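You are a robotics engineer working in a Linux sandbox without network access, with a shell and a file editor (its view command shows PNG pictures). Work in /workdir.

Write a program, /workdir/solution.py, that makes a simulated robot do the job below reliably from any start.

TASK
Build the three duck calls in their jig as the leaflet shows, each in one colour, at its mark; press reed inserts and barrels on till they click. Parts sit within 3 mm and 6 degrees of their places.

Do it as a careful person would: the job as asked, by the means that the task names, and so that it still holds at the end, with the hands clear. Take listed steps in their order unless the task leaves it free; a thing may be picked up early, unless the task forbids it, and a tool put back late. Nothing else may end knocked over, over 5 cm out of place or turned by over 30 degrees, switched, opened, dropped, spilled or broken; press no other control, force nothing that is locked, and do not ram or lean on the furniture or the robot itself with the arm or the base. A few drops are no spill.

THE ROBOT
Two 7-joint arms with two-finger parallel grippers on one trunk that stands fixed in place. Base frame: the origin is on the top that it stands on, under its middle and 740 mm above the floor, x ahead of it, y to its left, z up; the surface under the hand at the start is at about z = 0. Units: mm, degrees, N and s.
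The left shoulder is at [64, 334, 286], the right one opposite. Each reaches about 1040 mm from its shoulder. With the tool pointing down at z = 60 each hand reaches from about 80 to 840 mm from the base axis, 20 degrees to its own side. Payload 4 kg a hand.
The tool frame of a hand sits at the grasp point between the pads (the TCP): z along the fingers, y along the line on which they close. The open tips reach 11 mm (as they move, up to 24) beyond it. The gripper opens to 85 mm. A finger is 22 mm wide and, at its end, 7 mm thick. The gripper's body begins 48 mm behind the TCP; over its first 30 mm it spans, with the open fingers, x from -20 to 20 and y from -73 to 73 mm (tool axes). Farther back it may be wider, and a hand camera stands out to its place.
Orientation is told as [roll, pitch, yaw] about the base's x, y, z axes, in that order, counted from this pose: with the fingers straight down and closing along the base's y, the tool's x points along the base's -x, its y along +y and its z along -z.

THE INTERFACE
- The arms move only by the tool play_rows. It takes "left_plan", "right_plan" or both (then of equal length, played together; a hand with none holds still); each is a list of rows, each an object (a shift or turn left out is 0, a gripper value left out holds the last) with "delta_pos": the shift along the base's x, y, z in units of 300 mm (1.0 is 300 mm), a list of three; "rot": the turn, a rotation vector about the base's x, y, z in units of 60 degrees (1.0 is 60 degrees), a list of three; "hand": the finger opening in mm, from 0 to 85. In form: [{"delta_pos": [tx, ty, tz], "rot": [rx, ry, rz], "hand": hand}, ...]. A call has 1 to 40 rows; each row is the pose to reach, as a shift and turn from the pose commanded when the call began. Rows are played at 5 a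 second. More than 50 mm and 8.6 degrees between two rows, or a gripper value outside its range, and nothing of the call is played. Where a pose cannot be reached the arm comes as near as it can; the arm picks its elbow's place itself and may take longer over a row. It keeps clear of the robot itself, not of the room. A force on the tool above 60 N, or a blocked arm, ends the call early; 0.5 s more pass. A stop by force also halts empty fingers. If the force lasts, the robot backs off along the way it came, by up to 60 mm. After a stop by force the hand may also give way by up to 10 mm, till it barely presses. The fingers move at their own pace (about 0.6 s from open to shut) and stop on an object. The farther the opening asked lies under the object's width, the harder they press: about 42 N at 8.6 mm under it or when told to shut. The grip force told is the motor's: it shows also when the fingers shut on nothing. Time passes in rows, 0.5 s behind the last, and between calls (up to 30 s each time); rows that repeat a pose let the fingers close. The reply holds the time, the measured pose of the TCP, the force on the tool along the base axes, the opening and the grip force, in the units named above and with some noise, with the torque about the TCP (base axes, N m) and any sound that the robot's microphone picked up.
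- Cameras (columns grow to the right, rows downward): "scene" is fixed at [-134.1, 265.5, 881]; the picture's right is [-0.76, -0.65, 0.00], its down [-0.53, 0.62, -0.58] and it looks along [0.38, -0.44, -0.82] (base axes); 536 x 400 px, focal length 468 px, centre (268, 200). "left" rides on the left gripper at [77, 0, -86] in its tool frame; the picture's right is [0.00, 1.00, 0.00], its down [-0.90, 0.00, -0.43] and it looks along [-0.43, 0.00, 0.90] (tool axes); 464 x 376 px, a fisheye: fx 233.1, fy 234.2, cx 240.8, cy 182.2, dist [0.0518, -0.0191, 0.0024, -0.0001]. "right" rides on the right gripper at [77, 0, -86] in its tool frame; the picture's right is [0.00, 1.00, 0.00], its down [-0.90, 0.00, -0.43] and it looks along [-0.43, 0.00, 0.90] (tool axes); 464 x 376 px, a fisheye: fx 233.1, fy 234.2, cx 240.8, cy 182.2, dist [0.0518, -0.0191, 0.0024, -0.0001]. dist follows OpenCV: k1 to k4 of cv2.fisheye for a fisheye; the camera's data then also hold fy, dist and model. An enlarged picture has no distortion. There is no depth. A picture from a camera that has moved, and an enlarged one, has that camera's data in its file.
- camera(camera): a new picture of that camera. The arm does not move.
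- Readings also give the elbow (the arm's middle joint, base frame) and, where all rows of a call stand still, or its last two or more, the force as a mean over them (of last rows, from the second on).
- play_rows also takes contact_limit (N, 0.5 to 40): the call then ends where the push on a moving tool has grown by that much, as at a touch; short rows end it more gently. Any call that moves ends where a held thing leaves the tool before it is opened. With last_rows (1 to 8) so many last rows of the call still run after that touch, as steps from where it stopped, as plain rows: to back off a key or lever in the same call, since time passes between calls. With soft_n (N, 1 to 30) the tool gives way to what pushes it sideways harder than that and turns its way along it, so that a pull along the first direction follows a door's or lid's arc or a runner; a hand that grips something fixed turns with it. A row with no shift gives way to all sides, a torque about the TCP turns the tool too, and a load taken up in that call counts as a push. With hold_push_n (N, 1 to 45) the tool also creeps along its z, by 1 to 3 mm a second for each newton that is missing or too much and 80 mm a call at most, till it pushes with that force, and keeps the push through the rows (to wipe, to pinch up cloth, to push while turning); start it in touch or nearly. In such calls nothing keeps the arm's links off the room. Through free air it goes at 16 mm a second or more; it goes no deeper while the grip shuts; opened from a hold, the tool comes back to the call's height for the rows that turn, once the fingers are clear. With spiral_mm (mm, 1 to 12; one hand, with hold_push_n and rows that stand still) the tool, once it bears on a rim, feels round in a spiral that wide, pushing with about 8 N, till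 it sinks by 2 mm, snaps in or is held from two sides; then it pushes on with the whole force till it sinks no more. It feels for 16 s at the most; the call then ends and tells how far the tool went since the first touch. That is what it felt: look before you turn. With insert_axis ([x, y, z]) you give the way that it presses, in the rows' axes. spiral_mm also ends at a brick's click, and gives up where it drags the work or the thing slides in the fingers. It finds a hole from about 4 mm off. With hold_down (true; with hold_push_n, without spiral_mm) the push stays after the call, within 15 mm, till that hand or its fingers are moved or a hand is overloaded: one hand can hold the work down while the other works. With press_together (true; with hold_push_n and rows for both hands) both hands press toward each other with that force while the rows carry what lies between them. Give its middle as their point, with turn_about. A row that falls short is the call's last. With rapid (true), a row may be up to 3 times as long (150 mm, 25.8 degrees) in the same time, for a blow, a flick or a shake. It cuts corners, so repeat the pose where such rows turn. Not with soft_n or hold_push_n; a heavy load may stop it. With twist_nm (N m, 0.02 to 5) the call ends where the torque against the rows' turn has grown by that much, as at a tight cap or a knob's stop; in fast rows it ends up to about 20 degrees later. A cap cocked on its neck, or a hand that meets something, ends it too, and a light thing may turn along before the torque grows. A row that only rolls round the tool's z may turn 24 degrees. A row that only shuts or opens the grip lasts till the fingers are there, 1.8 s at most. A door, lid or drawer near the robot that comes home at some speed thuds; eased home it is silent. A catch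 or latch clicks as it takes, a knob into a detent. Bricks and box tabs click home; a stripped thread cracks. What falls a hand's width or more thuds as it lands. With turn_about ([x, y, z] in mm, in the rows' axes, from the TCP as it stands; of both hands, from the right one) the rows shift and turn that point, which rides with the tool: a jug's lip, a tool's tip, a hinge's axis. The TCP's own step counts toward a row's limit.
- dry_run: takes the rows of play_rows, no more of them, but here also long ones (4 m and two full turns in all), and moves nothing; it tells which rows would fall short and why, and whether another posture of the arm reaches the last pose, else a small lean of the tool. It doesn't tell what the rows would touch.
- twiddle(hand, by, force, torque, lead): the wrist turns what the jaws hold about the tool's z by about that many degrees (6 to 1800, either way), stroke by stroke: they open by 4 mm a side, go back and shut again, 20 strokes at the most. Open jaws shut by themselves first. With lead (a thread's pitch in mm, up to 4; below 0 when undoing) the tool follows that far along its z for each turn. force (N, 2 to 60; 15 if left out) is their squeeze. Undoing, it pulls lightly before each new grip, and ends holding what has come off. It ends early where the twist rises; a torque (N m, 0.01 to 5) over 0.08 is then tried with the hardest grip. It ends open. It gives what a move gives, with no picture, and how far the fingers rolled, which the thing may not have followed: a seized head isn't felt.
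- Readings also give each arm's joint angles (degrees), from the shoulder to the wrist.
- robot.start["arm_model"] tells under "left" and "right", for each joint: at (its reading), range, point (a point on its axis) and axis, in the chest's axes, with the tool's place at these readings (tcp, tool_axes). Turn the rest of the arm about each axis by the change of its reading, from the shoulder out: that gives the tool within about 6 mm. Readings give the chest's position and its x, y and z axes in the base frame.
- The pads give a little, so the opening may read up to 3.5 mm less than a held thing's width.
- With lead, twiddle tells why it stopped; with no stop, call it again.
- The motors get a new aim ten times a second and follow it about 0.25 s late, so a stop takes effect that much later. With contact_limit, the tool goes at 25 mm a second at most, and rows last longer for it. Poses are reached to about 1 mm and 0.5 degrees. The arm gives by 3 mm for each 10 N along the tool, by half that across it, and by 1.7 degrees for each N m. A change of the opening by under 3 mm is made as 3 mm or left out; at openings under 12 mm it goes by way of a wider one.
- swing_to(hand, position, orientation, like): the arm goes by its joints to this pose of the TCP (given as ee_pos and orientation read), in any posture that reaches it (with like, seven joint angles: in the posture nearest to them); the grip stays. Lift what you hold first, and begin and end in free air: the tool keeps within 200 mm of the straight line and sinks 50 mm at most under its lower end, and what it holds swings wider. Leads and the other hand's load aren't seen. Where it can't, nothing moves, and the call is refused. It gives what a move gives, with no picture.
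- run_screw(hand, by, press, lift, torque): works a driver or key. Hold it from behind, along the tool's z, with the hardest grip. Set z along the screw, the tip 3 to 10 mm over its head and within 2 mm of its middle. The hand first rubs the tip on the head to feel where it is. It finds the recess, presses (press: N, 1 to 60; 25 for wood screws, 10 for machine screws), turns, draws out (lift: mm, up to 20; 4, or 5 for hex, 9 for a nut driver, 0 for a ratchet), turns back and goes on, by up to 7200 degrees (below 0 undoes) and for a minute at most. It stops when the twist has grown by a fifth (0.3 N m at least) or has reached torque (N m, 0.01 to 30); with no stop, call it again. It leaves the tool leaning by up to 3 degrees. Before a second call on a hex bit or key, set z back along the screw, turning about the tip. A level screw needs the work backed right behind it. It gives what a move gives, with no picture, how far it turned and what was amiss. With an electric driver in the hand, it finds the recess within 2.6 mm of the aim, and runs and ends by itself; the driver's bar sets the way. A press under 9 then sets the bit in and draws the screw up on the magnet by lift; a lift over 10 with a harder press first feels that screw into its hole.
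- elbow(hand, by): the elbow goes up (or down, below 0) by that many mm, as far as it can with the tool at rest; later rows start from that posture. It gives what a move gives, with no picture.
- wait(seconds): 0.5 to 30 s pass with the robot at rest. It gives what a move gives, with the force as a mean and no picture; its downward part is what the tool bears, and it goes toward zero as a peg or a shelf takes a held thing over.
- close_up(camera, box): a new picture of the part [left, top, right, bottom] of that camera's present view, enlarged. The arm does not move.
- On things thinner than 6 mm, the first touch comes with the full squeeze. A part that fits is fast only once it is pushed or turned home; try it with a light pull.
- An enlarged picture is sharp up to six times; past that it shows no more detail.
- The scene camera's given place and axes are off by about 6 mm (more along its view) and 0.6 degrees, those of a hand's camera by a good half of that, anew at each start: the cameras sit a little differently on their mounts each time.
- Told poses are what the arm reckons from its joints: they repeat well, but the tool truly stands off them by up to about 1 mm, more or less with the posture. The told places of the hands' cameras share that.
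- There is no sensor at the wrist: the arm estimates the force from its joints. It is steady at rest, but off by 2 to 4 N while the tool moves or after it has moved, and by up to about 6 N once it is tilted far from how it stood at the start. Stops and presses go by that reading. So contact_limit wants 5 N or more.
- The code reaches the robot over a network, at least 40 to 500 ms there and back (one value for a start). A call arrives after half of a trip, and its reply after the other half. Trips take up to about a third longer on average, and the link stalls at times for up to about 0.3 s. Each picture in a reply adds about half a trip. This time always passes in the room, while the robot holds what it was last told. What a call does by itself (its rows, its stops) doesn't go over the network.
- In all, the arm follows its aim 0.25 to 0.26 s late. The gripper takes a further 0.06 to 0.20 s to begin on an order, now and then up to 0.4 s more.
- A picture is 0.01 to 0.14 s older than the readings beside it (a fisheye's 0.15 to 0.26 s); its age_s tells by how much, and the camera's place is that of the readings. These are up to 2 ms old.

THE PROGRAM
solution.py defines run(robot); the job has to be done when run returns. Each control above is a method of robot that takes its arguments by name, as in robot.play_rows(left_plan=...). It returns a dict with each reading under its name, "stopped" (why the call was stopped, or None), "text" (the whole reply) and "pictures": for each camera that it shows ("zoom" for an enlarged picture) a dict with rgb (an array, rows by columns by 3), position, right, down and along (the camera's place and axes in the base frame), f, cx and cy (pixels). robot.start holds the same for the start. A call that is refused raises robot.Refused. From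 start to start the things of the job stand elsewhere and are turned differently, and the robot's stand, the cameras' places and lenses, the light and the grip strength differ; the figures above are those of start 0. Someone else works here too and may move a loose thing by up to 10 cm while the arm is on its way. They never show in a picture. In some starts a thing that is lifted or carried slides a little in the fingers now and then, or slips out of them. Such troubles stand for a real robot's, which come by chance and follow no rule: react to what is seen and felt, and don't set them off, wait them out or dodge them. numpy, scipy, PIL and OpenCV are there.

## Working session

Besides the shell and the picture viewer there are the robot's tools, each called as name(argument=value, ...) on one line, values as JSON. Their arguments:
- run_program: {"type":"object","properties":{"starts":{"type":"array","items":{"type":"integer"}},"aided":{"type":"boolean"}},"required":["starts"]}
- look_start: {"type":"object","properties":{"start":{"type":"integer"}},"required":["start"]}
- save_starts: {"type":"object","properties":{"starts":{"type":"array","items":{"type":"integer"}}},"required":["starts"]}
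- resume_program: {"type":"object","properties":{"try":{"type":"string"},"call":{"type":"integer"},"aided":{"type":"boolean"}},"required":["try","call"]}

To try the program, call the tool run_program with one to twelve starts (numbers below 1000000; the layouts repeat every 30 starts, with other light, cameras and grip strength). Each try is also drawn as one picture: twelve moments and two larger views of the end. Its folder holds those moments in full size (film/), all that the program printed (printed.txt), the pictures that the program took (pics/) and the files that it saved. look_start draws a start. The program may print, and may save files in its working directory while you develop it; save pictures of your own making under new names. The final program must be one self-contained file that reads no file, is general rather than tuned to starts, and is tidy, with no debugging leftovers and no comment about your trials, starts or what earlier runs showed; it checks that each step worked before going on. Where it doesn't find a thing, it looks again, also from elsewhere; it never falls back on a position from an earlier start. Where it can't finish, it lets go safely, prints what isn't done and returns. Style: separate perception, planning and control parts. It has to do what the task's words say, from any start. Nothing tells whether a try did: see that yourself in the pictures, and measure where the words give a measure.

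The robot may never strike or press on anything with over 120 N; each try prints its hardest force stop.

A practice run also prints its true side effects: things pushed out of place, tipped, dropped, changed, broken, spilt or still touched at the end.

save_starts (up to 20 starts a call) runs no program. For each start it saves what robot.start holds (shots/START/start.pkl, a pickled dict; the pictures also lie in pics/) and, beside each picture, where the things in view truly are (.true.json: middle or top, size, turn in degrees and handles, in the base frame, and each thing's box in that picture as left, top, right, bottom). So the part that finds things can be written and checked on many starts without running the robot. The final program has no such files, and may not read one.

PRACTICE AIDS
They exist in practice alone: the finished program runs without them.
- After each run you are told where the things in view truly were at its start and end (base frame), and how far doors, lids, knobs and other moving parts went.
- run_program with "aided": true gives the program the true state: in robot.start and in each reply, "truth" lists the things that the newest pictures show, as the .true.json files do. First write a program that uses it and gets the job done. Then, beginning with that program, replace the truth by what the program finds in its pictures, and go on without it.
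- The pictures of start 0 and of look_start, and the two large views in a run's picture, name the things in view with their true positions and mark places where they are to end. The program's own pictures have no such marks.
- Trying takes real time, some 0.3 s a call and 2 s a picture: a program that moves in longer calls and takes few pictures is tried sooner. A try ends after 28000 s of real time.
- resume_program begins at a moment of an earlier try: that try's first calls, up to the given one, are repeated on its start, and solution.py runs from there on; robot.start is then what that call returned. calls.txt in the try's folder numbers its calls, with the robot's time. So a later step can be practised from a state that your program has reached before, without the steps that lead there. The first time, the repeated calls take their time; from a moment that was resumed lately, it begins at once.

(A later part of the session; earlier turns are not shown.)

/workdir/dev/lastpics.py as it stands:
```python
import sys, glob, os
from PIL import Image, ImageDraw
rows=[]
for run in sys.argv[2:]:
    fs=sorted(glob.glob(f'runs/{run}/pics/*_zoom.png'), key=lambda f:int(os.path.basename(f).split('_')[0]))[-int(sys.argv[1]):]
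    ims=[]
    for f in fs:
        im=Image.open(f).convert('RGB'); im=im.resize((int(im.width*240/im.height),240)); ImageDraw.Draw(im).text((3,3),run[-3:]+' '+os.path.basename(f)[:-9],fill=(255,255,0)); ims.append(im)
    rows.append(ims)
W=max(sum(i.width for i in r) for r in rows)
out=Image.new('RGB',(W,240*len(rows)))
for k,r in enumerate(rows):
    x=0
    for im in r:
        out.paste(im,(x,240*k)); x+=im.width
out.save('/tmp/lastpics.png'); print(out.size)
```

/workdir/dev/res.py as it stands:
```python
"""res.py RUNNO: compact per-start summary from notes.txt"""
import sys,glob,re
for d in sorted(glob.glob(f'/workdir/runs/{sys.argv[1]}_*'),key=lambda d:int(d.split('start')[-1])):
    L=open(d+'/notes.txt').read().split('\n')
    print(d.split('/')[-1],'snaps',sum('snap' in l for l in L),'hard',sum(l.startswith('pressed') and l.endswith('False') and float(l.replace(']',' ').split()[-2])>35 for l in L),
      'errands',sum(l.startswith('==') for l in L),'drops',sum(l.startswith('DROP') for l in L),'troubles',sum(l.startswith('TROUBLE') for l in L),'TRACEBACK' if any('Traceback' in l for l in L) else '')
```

```bash
cd /workdir; python3 dev/res.py 052; grep -n "stopped short" runs/052_*/notes.txt; for s in 151 121; do echo "-- $s"; grep -E "^==.*barrel|^TROUBLE|^roll|^verify .*barrel|^home\?" runs/052_start$s/notes.txt | tail -22 | cut -c1-150; done; python3 dev/lastpics.py 6 052_start143 052_start121 052_start151
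```

```text
052_start108 snaps 6 hard 0 errands 15 drops 0 troubles 0 
052_start114 snaps 6 hard 0 errands 17 drops 0 troubles 3 
052_start121 snaps 6 hard 0 errands 17 drops 0 troubles 0 
052_start143 snaps 6 hard 0 errands 15 drops 0 troubles 2 
052_start151 snaps 6 hard 0 errands 15 drops 0 troubles 0 
052_start176 snaps 6 hard 0 errands 17 drops 0 troubles 0 
-- 151
home? [0. 0. 0.] 0.0 0.0
home? [0. 0. 0.] 0.0 0.0
home? [ 0.68  0.46 -1.05] 0.28 0.13
home? [ 0.31  0.28 -0.3 ] 0.45 0.86
home? [-0.12 -0.16 -0.62] 0.63 1.04
== orange barrel right 11.44 lay_down [  0.   38.  -94.7] [  0.   38.  -94.7]
== orange barrel left 1.68 put_on [-0.  47.  85.5] [   0.    -45.   -119.95]
home? [0. 0. 0.] 0.0 0.0
== green barrel left 3.28 put_on [-0.  47.  70.3] [ -0.   -45.     0.05]
home? [0. 0. 0.] 0.0 0.0
== white barrel left -0.14 stroke [-58.     0.   -12.71] [-58.     0.   -12.71]
roll [-0.14 -0.39  0.45] [-0.8 -2.2  2.9]
rolled [31.16 -7.39  0.35] [-1.8  0.1  3.1]
== white barrel left 5.06 lay_down [   0.      2.   -101.06] [   0.      2.   -161.06]
== white barrel right 2.0 put_on [   0.     47.   -162.16] [  0.   -45.   120.05]
home? [0. 0. 0.] 0.0 0.0
verify orange barrel 1.08
home? [-0.13  0.5  -1.03] 1.14 0.0
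verify green barrel 0.96
home? [-0.46  0.51 -1.  ] 0.35 0.0
verify white barrel 1.03
home? [ 0.14  0.09 -0.79] 0.59 0.0
-- 121
home? [ 1.24  0.42 -0.36] 0.55 2.12
== orange barrel right 11.45 lay_down [  0.    38.   -94.32] [  0.    38.   -94.32]
== orange barrel left 1.68 put_on [-0.  47.  85.9] [   0.    -45.   -119.73]
home? [0. 0. 0.] 0.0 0.0
== green barrel left 2.87 put_on [-0.   47.   70.08] [ -0.   -45.     0.25]
home? [0. 0. 0.] 0.0 0.0
== white barrel left -0.1 stroke [-58.     0.   -12.83] [-58.     0.   -12.83]
roll [ 0.39 -0.07 -0.05] [-0.3 -1.6  2.8]
rolled [31.09 -6.97 -0.25] [-1.4 -1.2  3. ]
== white barrel left 0.22 stroke [ 58.    -0.   169.56] [ 58.    -0.   169.56]
roll [ 1.01  0.38 -0.75] [-1.6  0.6  2.3]
rolled [33.11 -5.52 -1.45] [-0.6  0.6  1.7]
== white barrel right 1.84 lay_down [-0.   -2.   78.84] [-0.   -2.   78.84]
== white barrel left 1.57 lay_down [  0.    50.   143.33] [ -0. -38. -90.]
== white barrel right 4.5 put_on [  0.    47.   -89.76] [  0.   -45.    90.25]
home? [0. 0. 0.] 0.0 0.0
verify orange barrel 1.27
home? [ 0.43  0.24 -0.35] 0.31 0.0
verify green barrel 1.13
home? [ 0.43 -0.43 -0.5 ] 0.29 0.0
verify white barrel 0.99
home? [ 1.02  0.04 -0.58] 0.15 0.0
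(1440, 720)
```

View /tmp/lastpics.png

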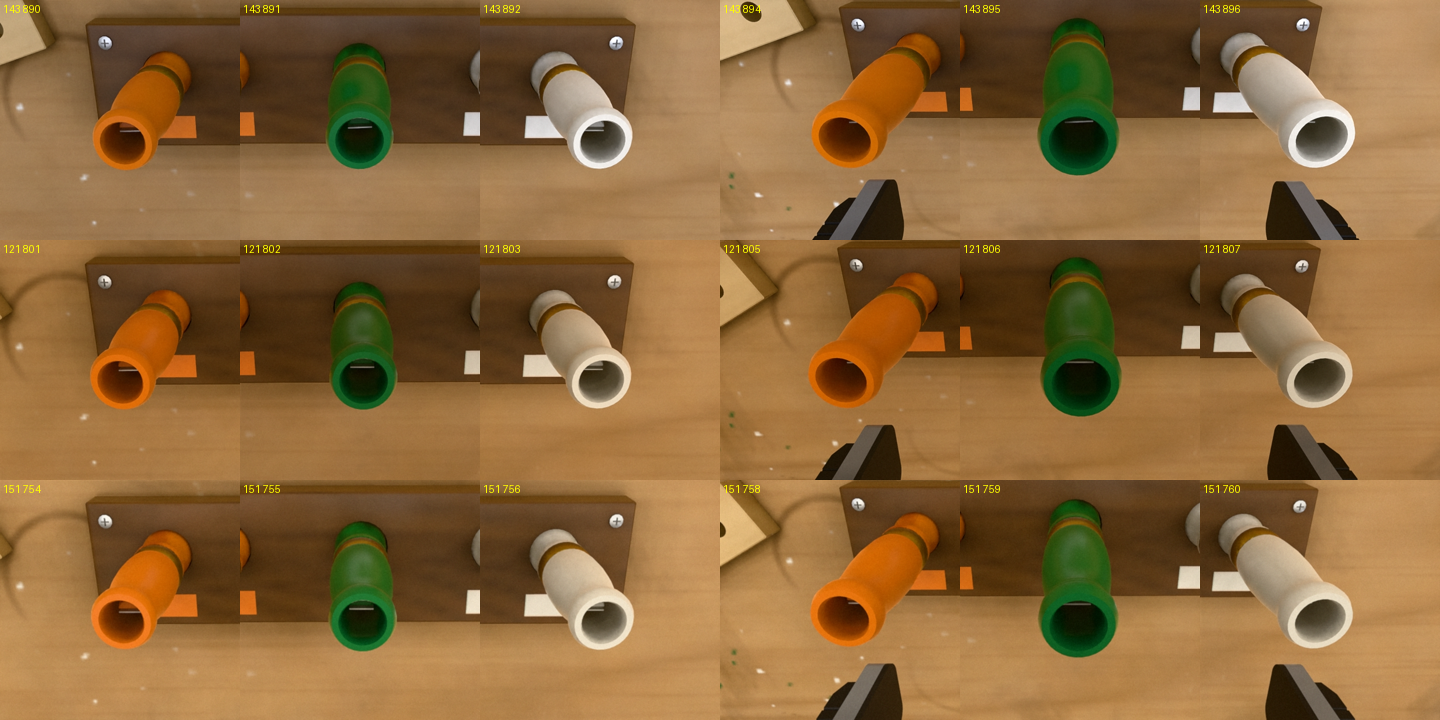

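```bash
cd /workdir; python3 dev/final.py; cp solution.py dev/clean_053.py; grep -n -E "note\(|open\(|pickle|truth|tag=" solution.py; diff dev/clean_049.py solution.py
```

```text
unused: ['run']
2279 lines; longer than 120/130/140: 39 0 0
165,166c165,166
<     finger = [(x, half + 3.5, tip - back, 4) for x in (-7, 0, 7) for back in (4, 13, 22, 31)]
<     finger += [(0, half + 7, tip - back, 6.5) for back in (17, 28)]
---
>     pad = [(x, half + 3.5, tip - back, 4) for x in (-7, 0, 7) for back in (4, 13, 22, 31)]
>     bracket = [(x, half + 8, tip - 10.5, 4.6) for x in (-3, 3)] + [(0, half + 7, tip - back, 6.5) for back in (17, 28)]
169c169,170
<     finger = np.vstack([finger, knuckle, (knuckle + crank) / 2, crank, (0, half / 2 + 10, -52, 19)])
---
>     links = [(knuckle + crank) / 2, (0, half + 24, tip - 60, 9), (0, half / 2 + 10, -52, 19)]
>     finger = np.vstack([pad, bracket, knuckle, crank, links])
1982,1984c1983,1985
<     def feel_towards(self, tool):
<         """Move with care. The force reading is rough, so only a second stop counts as a touch."""
<         for _ in range(2):
---
>     def feel_towards(self, tool, tries=2):
>         """Move with care; returns whether the hand arrived. The force reading is rough, so one stop may be no touch."""
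>         for _ in range(tries):
1987,1988c1988,1998
<                 return
<         raise Trouble(f"the fingers met something on the way to the {self.part.name}")
---
>                 return True
>         return False
> 
>     def reach_around(self, grasp):
>         """Bring the fingers around the part. Where their backs catch on a neighbour, they go the last bit narrower."""
>         self.hand.tare()
>         if not all(self.feel_towards(backed_off(grasp, distance)) for distance in (45, 8)):
>             return False
>         arrived = self.feel_towards(grasp, tries=1)
>         self.hand.set_fingers(self.plan.hold.width + 4)
>         return arrived or self.feel_towards(grasp)
1993,1996c2003,2004
<         hand.tare()
<         for stage in (backed_off(grasp, 45), backed_off(grasp, 8), grasp):
<             self.feel_towards(stage)
<         hand.set_fingers(self.plan.hold.width + 4)
---
>         if not self.reach_around(grasp):
>             raise Trouble(f"the fingers met something on the way to the {part.name}")
```

run_program(starts=[188,189,190,191,192,193,194,195,196,197,198,199])

```text
start 188: the program ran to its end; ended at 1388 s after 640 calls; force stops 0; side effects: none; picture: runs/053_start188/film.png
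truly, at the start (base frame, mm): orange call bell middle [148.0, 285.0, 37.0], turned -43.0 degrees; brass band middle [451.0, -55.0, 7.0], turned 61.0 degrees; green call bell middle [522.0, -19.0, 37.0], turned 101.0 degrees; brass band middle [270.0, -143.0, 7.0], turned 162.0 degrees; white call bell middle [269.0, 79.0, 37.0], turned -66.0 degrees; brass band middle [155.0, -173.0, 7.0], turned 108.0 degrees; orange reed insert middle [332.0, 183.0, 39.0], turned -116.0 degrees; orange call barrel middle [319.0, -248.0, 16.0], turned -64.0 degrees; green reed insert middle [353.0, 226.0, 39.0], turned -116.0 degrees; green call barrel middle [224.0, -57.0, 16.0], turned -178.0 degrees; white reed insert middle [374.0, 270.0, 39.0], turned -116.0 degrees; white call barrel middle [492.0, -261.0, 16.0], turned 72.0 degrees; reed block middle [353.0, 226.0, 10.0], turned -116.0 degrees; duck call set leaflet middle [659.0, -88.0, 133.0], turned -90.0 degrees
truly, at the end (base frame, mm): orange call bell middle [358.0, 20.0, 45.0], turned -44.0 degrees; brass band middle [358.0, 20.0, 63.0], turned 61.0 degrees; green call bell middle [358.0, -65.0, 45.0], turned 101.0 degrees; brass band middle [357.0, -65.0, 63.0], turned 163.0 degrees; white call bell middle [358.0, -151.0, 45.0], turned -66.0 degrees; brass band middle [358.0, -151.0, 63.0], turned 108.0 degrees; orange reed insert middle [358.0, 20.0, 95.0], turned -90.0 degrees; orange call barrel middle [358.0, 21.0, 105.0], turned 179.0 degrees; green reed insert middle [358.0, -65.0, 95.0], turned -90.0 degrees; green call barrel middle [358.0, -65.0, 105.0], turned -169.0 degrees; white reed insert middle [358.0, -151.0, 95.0], turned -90.0 degrees; white call barrel middle [358.0, -151.0, 105.0],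 turned -180.0 degrees

start 189: the program ran to its end; ended at 1103 s after 614 calls; force stops 0; side effects: none; picture: runs/053_start189/film.png
truly, at the start (base frame, mm): orange call bell middle [464.0, 316.0, 37.0], turned -172.0 degrees; brass band middle [292.0, -400.0, 7.0], turned -24.0 degrees; green call bell middle [190.0, 87.0, 37.0], turned 151.0 degrees; brass band middle [163.0, -358.0, 7.0], turned 46.0 degrees; white call bell middle [241.0, 400.0, 37.0], turned 29.0 degrees; brass band middle [417.0, -386.0, 7.0], turned -115.0 degrees; orange reed insert middle [346.0, 212.0, 39.0], turned -81.0 degrees; orange call barrel middle [543.0, -186.0, 16.0], turned 132.0 degrees; green reed insert middle [338.0, 259.0, 39.0], turned -81.0 degrees; green call barrel middle [289.0, -248.0, 16.0], turned 104.0 degrees; white reed insert middle [331.0, 307.0, 39.0], turned -81.0 degrees; white call barrel middle [554.0, -366.0, 16.0], turned 13.0 degrees; duck call set leaflet middle [629.0, 100.0, 133.0], turned -98.0 degrees; reed block middle [338.0, 259.0, 10.0], turned -81.0 degrees
truly, at the end (base frame, mm): orange call bell middle [358.0, 69.0, 45.0], turned -171.0 degrees; brass band middle [359.0, -15.0, 63.0], turned -23.0 degrees; green call bell middle [359.0, -15.0, 45.0], turned 151.0 degrees; brass band middle [358.0, -99.0, 63.0], turned 75.0 degrees; white call bell middle [359.0, -99.0, 45.0], turned 29.0 degrees; brass band middle [358.0, 69.0, 63.0], turned -114.0 degrees; orange reed insert middle [358.0, 69.0, 95.0], turned -90.0 degrees; orange call barrel middle [358.0, 69.0, 105.0], turned 61.0 degrees; green reed insert middle [359.0, -15.0, 95.0], turned -90.0 degrees; green call barrel middle [359.0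, -15.0, 105.0], turned -60.0 degrees; white reed insert middle [359.0, -99.0, 95.0], turned -90.0 degrees; white call barrel middle [359.0, -100.0, 105.0], turned -71.0 degrees

start 190: the program ran to its end; ended at 1646 s after 913 calls; force stops 0; side effects: none; picture: runs/053_start190/film.png
truly, at the start (base frame, mm): orange call bell middle [103.0, 209.0, 37.0], turned -26.0 degrees; brass band middle [226.0, -75.0, 7.0], turned 124.0 degrees; green call bell middle [450.0, 299.0, 37.0], turned 38.0 degrees; brass band middle [309.0, -72.0, 7.0], turned 17.0 degrees; white call bell middle [75.0, 423.0, 37.0], turned -32.0 degrees; brass band middle [302.0, -165.0, 7.0], turned 124.0 degrees; orange reed insert middle [333.0, 322.0, 39.0], turned -115.0 degrees; orange call barrel middle [390.0, -280.0, 16.0], turned 135.0 degrees; green reed insert middle [353.0, 365.0, 39.0], turned -115.0 degrees; green call barrel middle [95.0, -218.0, 16.0], turned -30.0 degrees; white reed insert middle [374.0, 409.0, 39.0], turned -115.0 degrees; white call barrel middle [418.0, 47.0, 16.0], turned 32.0 degrees; reed block middle [353.0, 365.0, 10.0], turned -115.0 degrees; duck call set leaflet middle [607.0, 144.0, 133.0], turned -92.0 degrees
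truly, at the end (base frame, mm): orange call bell middle [308.0, 220.0, 45.0], turned -25.0 degrees; brass band middle [308.0, 135.0, 63.0], turned 124.0 degrees; green call bell middle [308.0, 135.0, 45.0], turned 38.0 degrees; brass band middle [308.0, 221.0, 63.0], turned 17.0 degrees; white call bell middle [309.0, 51.0, 45.0], turned -39.0 degrees; brass band middle [309.0, 51.0, 63.0], turned 123.0 degrees; orange reed insert middle [308.0, 220.0, 95.0], turned -89.0 degrees; orange call barrel middle [308.0, 220.0, 105.0], turned 64.0 degrees; green reed insert middle [308.0, 135.0, 95.0], turned -90.0 degrees; green call barrel middle [308.0, 135.0, 105.0], turned 168.0 degrees; white reed insert middle [309.0, 51.0, 95.0], turned -90.0 degrees; white call barrel middle [308.0, 50.0, 105.0], turned -77.0 degrees
white call: the left hand ended 120 mm short: stopped in row 6 (left hand): the held thing left the tool; the commanded pose is now the measured one
white call: the left hand ended 118 mm short: stopped in row 21 (left hand): the held thing left the tool; the commanded pose is now the measured one

start 191: the program ran to its end; ended at 1094 s after 583 calls; force stops 0; side effects: none; picture: runs/053_start191/film.png
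truly, at the start (base frame, mm): orange call bell middle [533.0, 186.0, 37.0], turned -139.0 degrees; brass band middle [436.0, -166.0, 7.0], turned 101.0 degrees; green call bell middle [159.0, -25.0, 37.0], turned 167.0 degrees; brass band middle [361.0, -373.0, 7.0], turned -140.0 degrees; white call bell middle [298.0, 318.0, 37.0], turned -110.0 degrees; brass band middle [456.0, -316.0, 7.0], turned -121.0 degrees; orange reed insert middle [443.0, 131.0, 39.0], turned -60.0 degrees; orange call barrel middle [504.0, -190.0, 16.0], turned 45.0 degrees; green reed insert middle [420.0, 173.0, 39.0], turned -60.0 degrees; green call barrel middle [266.0, -120.0, 16.0], turned 122.0 degrees; white reed insert middle [396.0, 215.0, 39.0], turned -60.0 degrees; white call barrel middle [521.0, -88.0, 16.0], turned -169.0 degrees; reed block middle [420.0, 173.0, 10.0], turned -60.0 degrees; duck call set leaflet middle [666.0, -76.0, 133.0], turned -90.0 degrees
truly, at the end (base frame, mm): orange call bell middle [357.0, 20.0, 45.0], turned -139.0 degrees; brass band middle [357.0, 20.0, 63.0], turned 102.0 degrees; green call bell middle [358.0, -65.0, 45.0], turned 166.0 degrees; brass band middle [358.0, -149.0, 63.0], turned -140.0 degrees; white call bell middle [357.0, -149.0, 45.0], turned -79.0 degrees; brass band middle [358.0, -65.0, 63.0], turned -121.0 degrees; orange reed insert middle [357.0, 20.0, 95.0], turned -90.0 degrees; orange call barrel middle [357.0, 20.0, 105.0], turned -150.0 degrees; green reed insert middle [358.0, -65.0, 95.0], turned -90.0 degrees; green call barrel middle [358.0, -65.0, 105.0], turned -60.0 degrees; white reed insert middle [357.0, -149.0, 95.0], turned -90.0 degrees; white call barrel middle [357.0, -149.0, 105.0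], turned -60.0 degrees

start 192: the program ran to its end; ended at 1182 s after 668 calls; force stops 0; side effects: none; picture: runs/053_start192/film.png
truly, at the start (base frame, mm): orange call bell middle [343.0, 185.0, 37.0], turned -23.0 degrees; brass band middle [263.0, -298.0, 7.0], turned -159.0 degrees; green call bell middle [217.0, 179.0, 37.0], turned 26.0 degrees; brass band middle [183.0, -204.0, 7.0], turned 52.0 degrees; white call bell middle [293.0, 63.0, 37.0], turned -48.0 degrees; brass band middle [346.0, -443.0, 7.0], turned -52.0 degrees; orange reed insert middle [484.0, 15.0, 39.0], turned -85.0 degrees; orange call barrel middle [435.0, -151.0, 16.0], turned 109.0 degrees; green reed insert middle [480.0, 63.0, 39.0], turned -85.0 degrees; green call barrel middle [230.0, -440.0, 16.0], turned -62.0 degrees; white reed insert middle [476.0, 111.0, 39.0], turned -85.0 degrees; white call barrel middle [243.0, -95.0, 16.0], turned -118.0 degrees; duck call set leaflet middle [603.0, -249.0, 133.0], turned -87.0 degrees; reed block middle [480.0, 63.0, 10.0], turned -85.0 degrees
truly, at the end (base frame, mm): orange call bell middle [358.0, -31.0, 45.0], turned -23.0 degrees; brass band middle [358.0, -115.0, 63.0], turned -160.0 degrees; green call bell middle [358.0, -115.0, 45.0], turned 26.0 degrees; brass band middle [358.0, -31.0, 63.0], turned 51.0 degrees; white call bell middle [358.0, -200.0, 45.0], turned -48.0 degrees; brass band middle [358.0, -200.0, 63.0], turned -23.0 degrees; orange reed insert middle [358.0, -31.0, 95.0], turned -90.0 degrees; orange call barrel middle [358.0, -30.0, 105.0], turned 168.0 degrees; green reed insert middle [358.0, -115.0, 95.0], turned -90.0 degrees; green call barrel middle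 [358.0, -115.0, 105.0], turned 149.0 degrees; white reed insert middle [358.0, -200.0, 95.0], turned -90.0 degrees; white call barrel middle [358.0, -200.0, 105.0], turned -72.0 degrees

start 193: the program ran to its end; ended at 1027 s after 597 calls; force stops 0; side effects: none; picture: runs/053_start193/film.png
truly, at the start (base frame, mm): orange call bell middle [230.0, 135.0, 37.0], turned -142.0 degrees; brass band middle [442.0, -213.0, 7.0], turned 163.0 degrees; green call bell middle [101.0, 109.0, 37.0], turned 50.0 degrees; brass band middle [60.0, -223.0, 7.0], turned -176.0 degrees; white call bell middle [393.0, 40.0, 37.0], turned -124.0 degrees; brass band middle [69.0, -442.0, 7.0], turned -114.0 degrees; orange reed insert middle [385.0, 112.0, 39.0], turned -61.0 degrees; orange call barrel middle [225.0, -341.0, 16.0], turned 13.0 degrees; green reed insert middle [362.0, 155.0, 39.0], turned -61.0 degrees; green call barrel middle [391.0, -356.0, 16.0], turned 153.0 degrees; white reed insert middle [339.0, 197.0, 39.0], turned -61.0 degrees; white call barrel middle [208.0, -79.0, 16.0], turned 123.0 degrees; reed block middle [362.0, 155.0, 10.0], turned -61.0 degrees; duck call set leaflet middle [596.0, -121.0, 133.0], turned -87.0 degrees
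truly, at the end (base frame, mm): orange call bell middle [307.0, 20.0, 45.0], turned -142.0 degrees; brass band middle [307.0, 20.0, 63.0], turned 163.0 degrees; green call bell middle [309.0, -65.0, 45.0], turned 51.0 degrees; brass band middle [309.0, -65.0, 63.0], turned -175.0 degrees; white call bell middle [308.0, -150.0, 45.0], turned -124.0 degrees; brass band middle [308.0, -150.0, 63.0], turned -84.0 degrees; orange reed insert middle [307.0, 20.0, 95.0], turned -90.0 degrees; orange call barrel middle [307.0, 20.0, 105.0], turned 150.0 degrees; green reed insert middle [309.0, -65.0, 95.0], turned -90.0 degrees; green call barrel middle [309.0, -65.0, 105.0], turned 30.0 degrees; white reed insert middle [308.0, -150.0, 95.0], turned -91.0 degrees; white call barrel middle [308.0, -150.0, 105.0], turned -60.0 degrees

start 194: the program ran to its end; ended at 1481 s after 731 calls; force stops 0; side effects: none; picture: runs/053_start194/film.png
truly, at the start (base frame, mm): orange call bell middle [175.0, 24.0, 37.0], turned 147.0 degrees; brass band middle [431.0, -172.0, 7.0], turned -43.0 degrees; green call bell middle [293.0, 163.0, 37.0], turned 77.0 degrees; brass band middle [448.0, -78.0, 7.0], turned -15.0 degrees; white call bell middle [278.0, 235.0, 37.0], turned 70.0 degrees; brass band middle [218.0, -163.0, 7.0], turned 120.0 degrees; orange reed insert middle [481.0, 55.0, 39.0], turned -78.0 degrees; orange call barrel middle [359.0, -239.0, 16.0], turned 100.0 degrees; green reed insert middle [471.0, 102.0, 39.0], turned -78.0 degrees; green call barrel middle [243.0, -56.0, 16.0], turned -105.0 degrees; white reed insert middle [461.0, 149.0, 39.0], turned -78.0 degrees; white call barrel middle [237.0, -260.0, 16.0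], turned -66.0 degrees; reed block middle [471.0, 102.0, 10.0], turned -78.0 degrees; duck call set leaflet middle [648.0, -19.0, 133.0], turned -89.0 degrees
truly, at the end (base frame, mm): orange call bell middle [359.0, 70.0, 45.0], turned 147.0 degrees; brass band middle [358.0, -14.0, 63.0], turned -42.0 degrees; green call bell middle [359.0, -14.0, 45.0], turned 78.0 degrees; brass band middle [359.0, 70.0, 63.0], turned -15.0 degrees; white call bell middle [357.0, -100.0, 45.0], turned 78.0 degrees; brass band middle [357.0, -99.0, 63.0], turned 120.0 degrees; orange reed insert middle [359.0, 70.0, 95.0], turned -90.0 degrees; orange call barrel middle [359.0, 70.0, 105.0], turned 59.0 degrees; green reed insert middle [359.0, -14.0, 95.0], turned -90.0 degrees; green call barrel middle [358.0, -14.0, 105.0], turned 135.0 degrees; white reed insert middle [357.0, -100.0, 95.0], turned -90.0 degrees; white call barrel middle [358.0, -100.0, 105.0], turned -60.0 degrees
white call: the right hand ended 272 mm short: stopped in row 10 (right hand): the held thing left the tool; the commanded pose is now the measured one

start 195: the program ran to its end; ended at 1148 s after 596 calls; force stops 0; side effects: none; picture: runs/053_start195/film.png
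truly, at the start (base frame, mm): orange call bell middle [236.0, -30.0, 37.0], turned 58.0 degrees; brass band middle [266.0, 103.0, 7.0], turned 180.0 degrees; green call bell middle [484.0, -92.0, 37.0], turned -36.0 degrees; brass band middle [387.0, -270.0, 7.0], turned 65.0 degrees; white call bell middle [93.0, 236.0, 37.0], turned -130.0 degrees; brass band middle [250.0, -147.0, 7.0], turned -104.0 degrees; orange reed insert middle [441.0, 173.0, 39.0], turned -96.0 degrees; orange call barrel middle [488.0, -203.0, 16.0], turned -104.0 degrees; green reed insert middle [446.0, 220.0, 39.0], turned -96.0 degrees; green call barrel middle [163.0, -71.0, 16.0], turned 74.0 degrees; white reed insert middle [451.0, 268.0, 39.0], turned -96.0 degrees; white call barrel middle [433.0, -437.0, 16.0], turned 123.0 degrees; reed block middle [446.0, 220.0, 10.0], turned -96.0 degrees; duck call set leaflet middle [634.0, -14.0, 133.0], turned -89.0 degrees
truly, at the end (base frame, mm): orange call bell middle [357.0, 70.0, 45.0], turned 58.0 degrees; brass band middle [357.0, 70.0, 63.0], turned -180.0 degrees; green call bell middle [359.0, -15.0, 45.0], turned -36.0 degrees; brass band middle [359.0, -100.0, 63.0], turned 66.0 degrees; white call bell middle [359.0, -100.0, 45.0], turned -130.0 degrees; brass band middle [359.0, -15.0, 63.0], turned -103.0 degrees; orange reed insert middle [357.0, 70.0, 95.0], turned -90.0 degrees; orange call barrel middle [357.0, 70.0, 105.0], turned -180.0 degrees; green reed insert middle [359.0, -15.0, 95.0], turned -89.0 degrees; green call barrel middle [358.0, -15.0, 105.0], turned 150.0 degrees; white reed insert middle [359.0, -100.0, 95.0], turned -89.0 degrees; white call barrel middle [359.0, -100.0, 105.0], turned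 -60.0 degrees

start 196: the program ran to its end; ended at 1366 s after 702 calls; force stops 0; side effects: none; picture: runs/053_start196/film.png
truly, at the start (base frame, mm): orange call bell middle [458.0, 413.0, 37.0], turned -172.0 degrees; brass band middle [264.0, -222.0, 7.0], turned 36.0 degrees; green call bell middle [415.0, 60.0, 37.0], turned 73.0 degrees; brass band middle [321.0, -120.0, 7.0], turned -113.0 degrees; white call bell middle [241.0, 307.0, 37.0], turned 78.0 degrees; brass band middle [326.0, -257.0, 7.0], turned -42.0 degrees; orange reed insert middle [324.0, 335.0, 39.0], turned -108.0 degrees; orange call barrel middle [205.0, -137.0, 16.0], turned 138.0 degrees; green reed insert middle [338.0, 380.0, 39.0], turned -108.0 degrees; green call barrel middle [178.0, 95.0, 16.0], turned -71.0 degrees; white reed insert middle [353.0, 426.0, 39.0], turned -108.0 degrees; white call barrel middle [472.0, -158.0, 16.0], turned 117.0 degrees; reed block middle [338.0, 380.0, 10.0], turned -108.0 degrees; duck call set leaflet middle [571.0, 130.0, 133.0], turned -89.0 degrees
truly, at the end (base frame, mm): orange call bell middle [308.0, 171.0, 45.0], turned -171.0 degrees; brass band middle [308.0, 86.0, 63.0], turned 37.0 degrees; green call bell middle [308.0, 86.0, 45.0], turned 74.0 degrees; brass band middle [308.0, 170.0, 63.0], turned -142.0 degrees; white call bell middle [307.0, 0.0, 45.0], turned 77.0 degrees; brass band middle [308.0, 0.0, 63.0], turned -44.0 degrees; orange reed insert middle [308.0, 171.0, 95.0], turned -89.0 degrees; orange call barrel middle [308.0, 171.0, 105.0], turned 60.0 degrees; green reed insert middle [308.0, 86.0, 95.0], turned -90.0 degrees; green call barrel middle [308.0, 86.0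, 105.0], turned -179.0 degrees; white reed insert middle [307.0, 0.0, 95.0], turned -90.0 degrees; white call barrel middle [308.0, 0.0, 105.0], turned -153.0 degrees
white call: the white barrel isn't where it was

start 197: the program ran to its end; ended at 1413 s after 782 calls; force stops 0; side effects: none; picture: runs/053_start197/film.png
truly, at the start (base frame, mm): orange call bell middle [472.0, 157.0, 37.0], turned -143.0 degrees; brass band middle [414.0, -11.0, 7.0], turned -139.0 degrees; green call bell middle [297.0, 422.0, 37.0], turned 86.0 degrees; brass band middle [394.0, -92.0, 7.0], turned 103.0 degrees; white call bell middle [423.0, 513.0, 37.0], turned -7.0 degrees; brass band middle [252.0, 124.0, 7.0], turned -106.0 degrees; orange reed insert middle [458.0, 276.0, 39.0], turned -66.0 degrees; orange call barrel middle [517.0, 20.0, 16.0], turned -146.0 degrees; green reed insert middle [438.0, 320.0, 39.0], turned -66.0 degrees; green call barrel middle [179.0, -200.0, 16.0], turned -167.0 degrees; white reed insert middle [418.0, 364.0, 39.0], turned -66.0 degrees; white call barrel middle [287.0, -169.0, 16.0], turned 6.0 degrees; reed block middle [438.0, 320.0, 10.0], turned -66.0 degrees; duck call set leaflet middle [659.0, 185.0, 133.0], turned -90.0 degrees
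truly, at the end (base frame, mm): orange call bell middle [359.0, 271.0, 45.0], turned -144.0 degrees; brass band middle [357.0, 185.0, 63.0], turned -134.0 degrees; green call bell middle [357.0, 184.0, 45.0], turned 86.0 degrees; brass band middle [357.0, 99.0, 63.0], turned 90.0 degrees; white call bell middle [358.0, 99.0, 45.0], turned -21.0 degrees; brass band middle [359.0, 271.0, 63.0], turned -97.0 degrees; orange reed insert middle [359.0, 271.0, 95.0], turned -89.0 degrees; orange call barrel middle [359.0, 271.0, 105.0], turned 90.0 degrees; green reed insert middle [357.0, 184.0, 95.0], turned -89.0 degrees; green call barrel middle [358.0, 185.0, 105.0], turned -165.0 degrees; white reed insert middle [358.0, 99.0, 95.0], turned -90.0 degrees; white call barrel middle [358.0, 100.0, 105.0], turned 179.0 degrees
orange call: the brass band isn't between the fingers

start 198: the program ran to its end; ended at 2402 s after 1150 calls; force stops 0; side effects: none; picture: runs/053_start198/film.png
truly, at the start (base frame, mm): orange call bell middle [194.0, 334.0, 37.0], turned 123.0 degrees; brass band middle [259.0, -208.0, 7.0], turned -117.0 degrees; green call bell middle [450.0, -31.0, 37.0], turned 35.0 degrees; brass band middle [162.0, -352.0, 7.0], turned -115.0 degrees; white call bell middle [179.0, 146.0, 37.0], turned -156.0 degrees; brass band middle [97.0, -156.0, 7.0], turned 35.0 degrees; orange reed insert middle [467.0, 49.0, 39.0], turned -74.0 degrees; orange call barrel middle [343.0, -220.0, 16.0], turned 173.0 degrees; green reed insert middle [454.0, 95.0, 39.0], turned -74.0 degrees; green call barrel middle [355.0, -292.0, 16.0], turned 13.0 degrees; white reed insert middle [441.0, 141.0, 39.0], turned -74.0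 degrees; white call barrel middle [377.0, -518.0, 16.0], turned 129.0 degrees; duck call set leaflet middle [628.0, -65.0, 133.0], turned -90.0 degrees; reed block middle [454.0, 95.0, 10.0], turned -74.0 degrees
truly, at the end (base frame, mm): orange call bell middle [358.0, 20.0, 45.0], turned 164.0 degrees; brass band middle [357.0, 20.0, 63.0], turned -117.0 degrees; green call bell middle [357.0, -65.0, 45.0], turned 25.0 degrees; brass band middle [358.0, -151.0, 63.0], turned -85.0 degrees; white call bell middle [358.0, -151.0, 45.0], turned -157.0 degrees; brass band middle [357.0, -65.0, 63.0], turned 26.0 degrees; orange reed insert middle [358.0, 20.0, 95.0], turned -89.0 degrees; orange call barrel middle [358.0, 20.0, 105.0], turned 68.0 degrees; green reed insert middle [357.0, -65.0, 95.0], turned -89.0 degrees; green call barrel middle [357.0, -65.0, 105.0], turned 150.0 degrees; white reed insert middle [358.0, -151.0, 95.0], turned -90.0 degrees; white call barrel middle [358.0, -151.0, 105.0], turned 75.0 degrees
orange call: the right hand ended 151 mm short: stopped in row 17 (right hand): the held thing left the tool; the commanded pose is now the measured one
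white call: the right hand ended 242 mm short: stopped in row 4 (right hand): the held thing left the tool; the commanded pose is now the measured one

start 199: the program ran to its end; ended at 1162 s after 694 calls; force stops 0; side effects: none; picture: runs/053_start199/film.png
truly, at the start (base frame, mm): orange call bell middle [310.0, 258.0, 37.0], turned -29.0 degrees; brass band middle [187.0, -193.0, 7.0], turned 19.0 degrees; green call bell middle [490.0, 79.0, 37.0], turned 69.0 degrees; brass band middle [266.0, -191.0, 7.0], turned 56.0 degrees; white call bell middle [110.0, -45.0, 37.0], turned -50.0 degrees; brass band middle [315.0, -421.0, 7.0], turned 117.0 degrees; orange reed insert middle [491.0, 194.0, 39.0], turned -89.0 degrees; orange call barrel middle [438.0, -191.0, 16.0], turned -93.0 degrees; green reed insert middle [491.0, 242.0, 39.0], turned -89.0 degrees; green call barrel middle [374.0, -313.0, 16.0], turned -86.0 degrees; white reed insert middle [491.0, 290.0, 39.0], turned -89.0 degrees; white call barrel middle [239.0, 28.0, 16.0], turned 87.0 degrees; reed block middle [491.0, 242.0, 10.0], turned -89.0 degrees; duck call set leaflet middle [659.0, -91.0, 133.0], turned -91.0 degrees
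truly, at the end (base frame, mm): orange call bell middle [357.0, 70.0, 45.0], turned -29.0 degrees; brass band middle [359.0, -15.0, 63.0], turned 19.0 degrees; green call bell middle [359.0, -15.0, 45.0], turned 70.0 degrees; brass band middle [357.0, 70.0, 63.0], turned 57.0 degrees; white call bell middle [358.0, -99.0, 45.0], turned -51.0 degrees; brass band middle [358.0, -99.0, 63.0], turned 116.0 degrees; orange reed insert middle [357.0, 70.0, 95.0], turned -89.0 degrees; orange call barrel middle [357.0, 70.0, 105.0], turned 180.0 degrees; green reed insert middle [359.0, -15.0, 95.0], turned -90.0 degrees; green call barrel middle [358.0, -15.0, 105.0], turned 180.0 degrees; white reed insert middle [358.0, -99.0, 95.0], turned -90.0 degrees; white call barrel middle [358.0, -100.0, 105.0], turned 135.0 degrees
white call: the white barrel isn't between the fingers
```

```bash
cd /workdir; cmp solution.py dev/clean_053.py && echo same
```

```text
same
```

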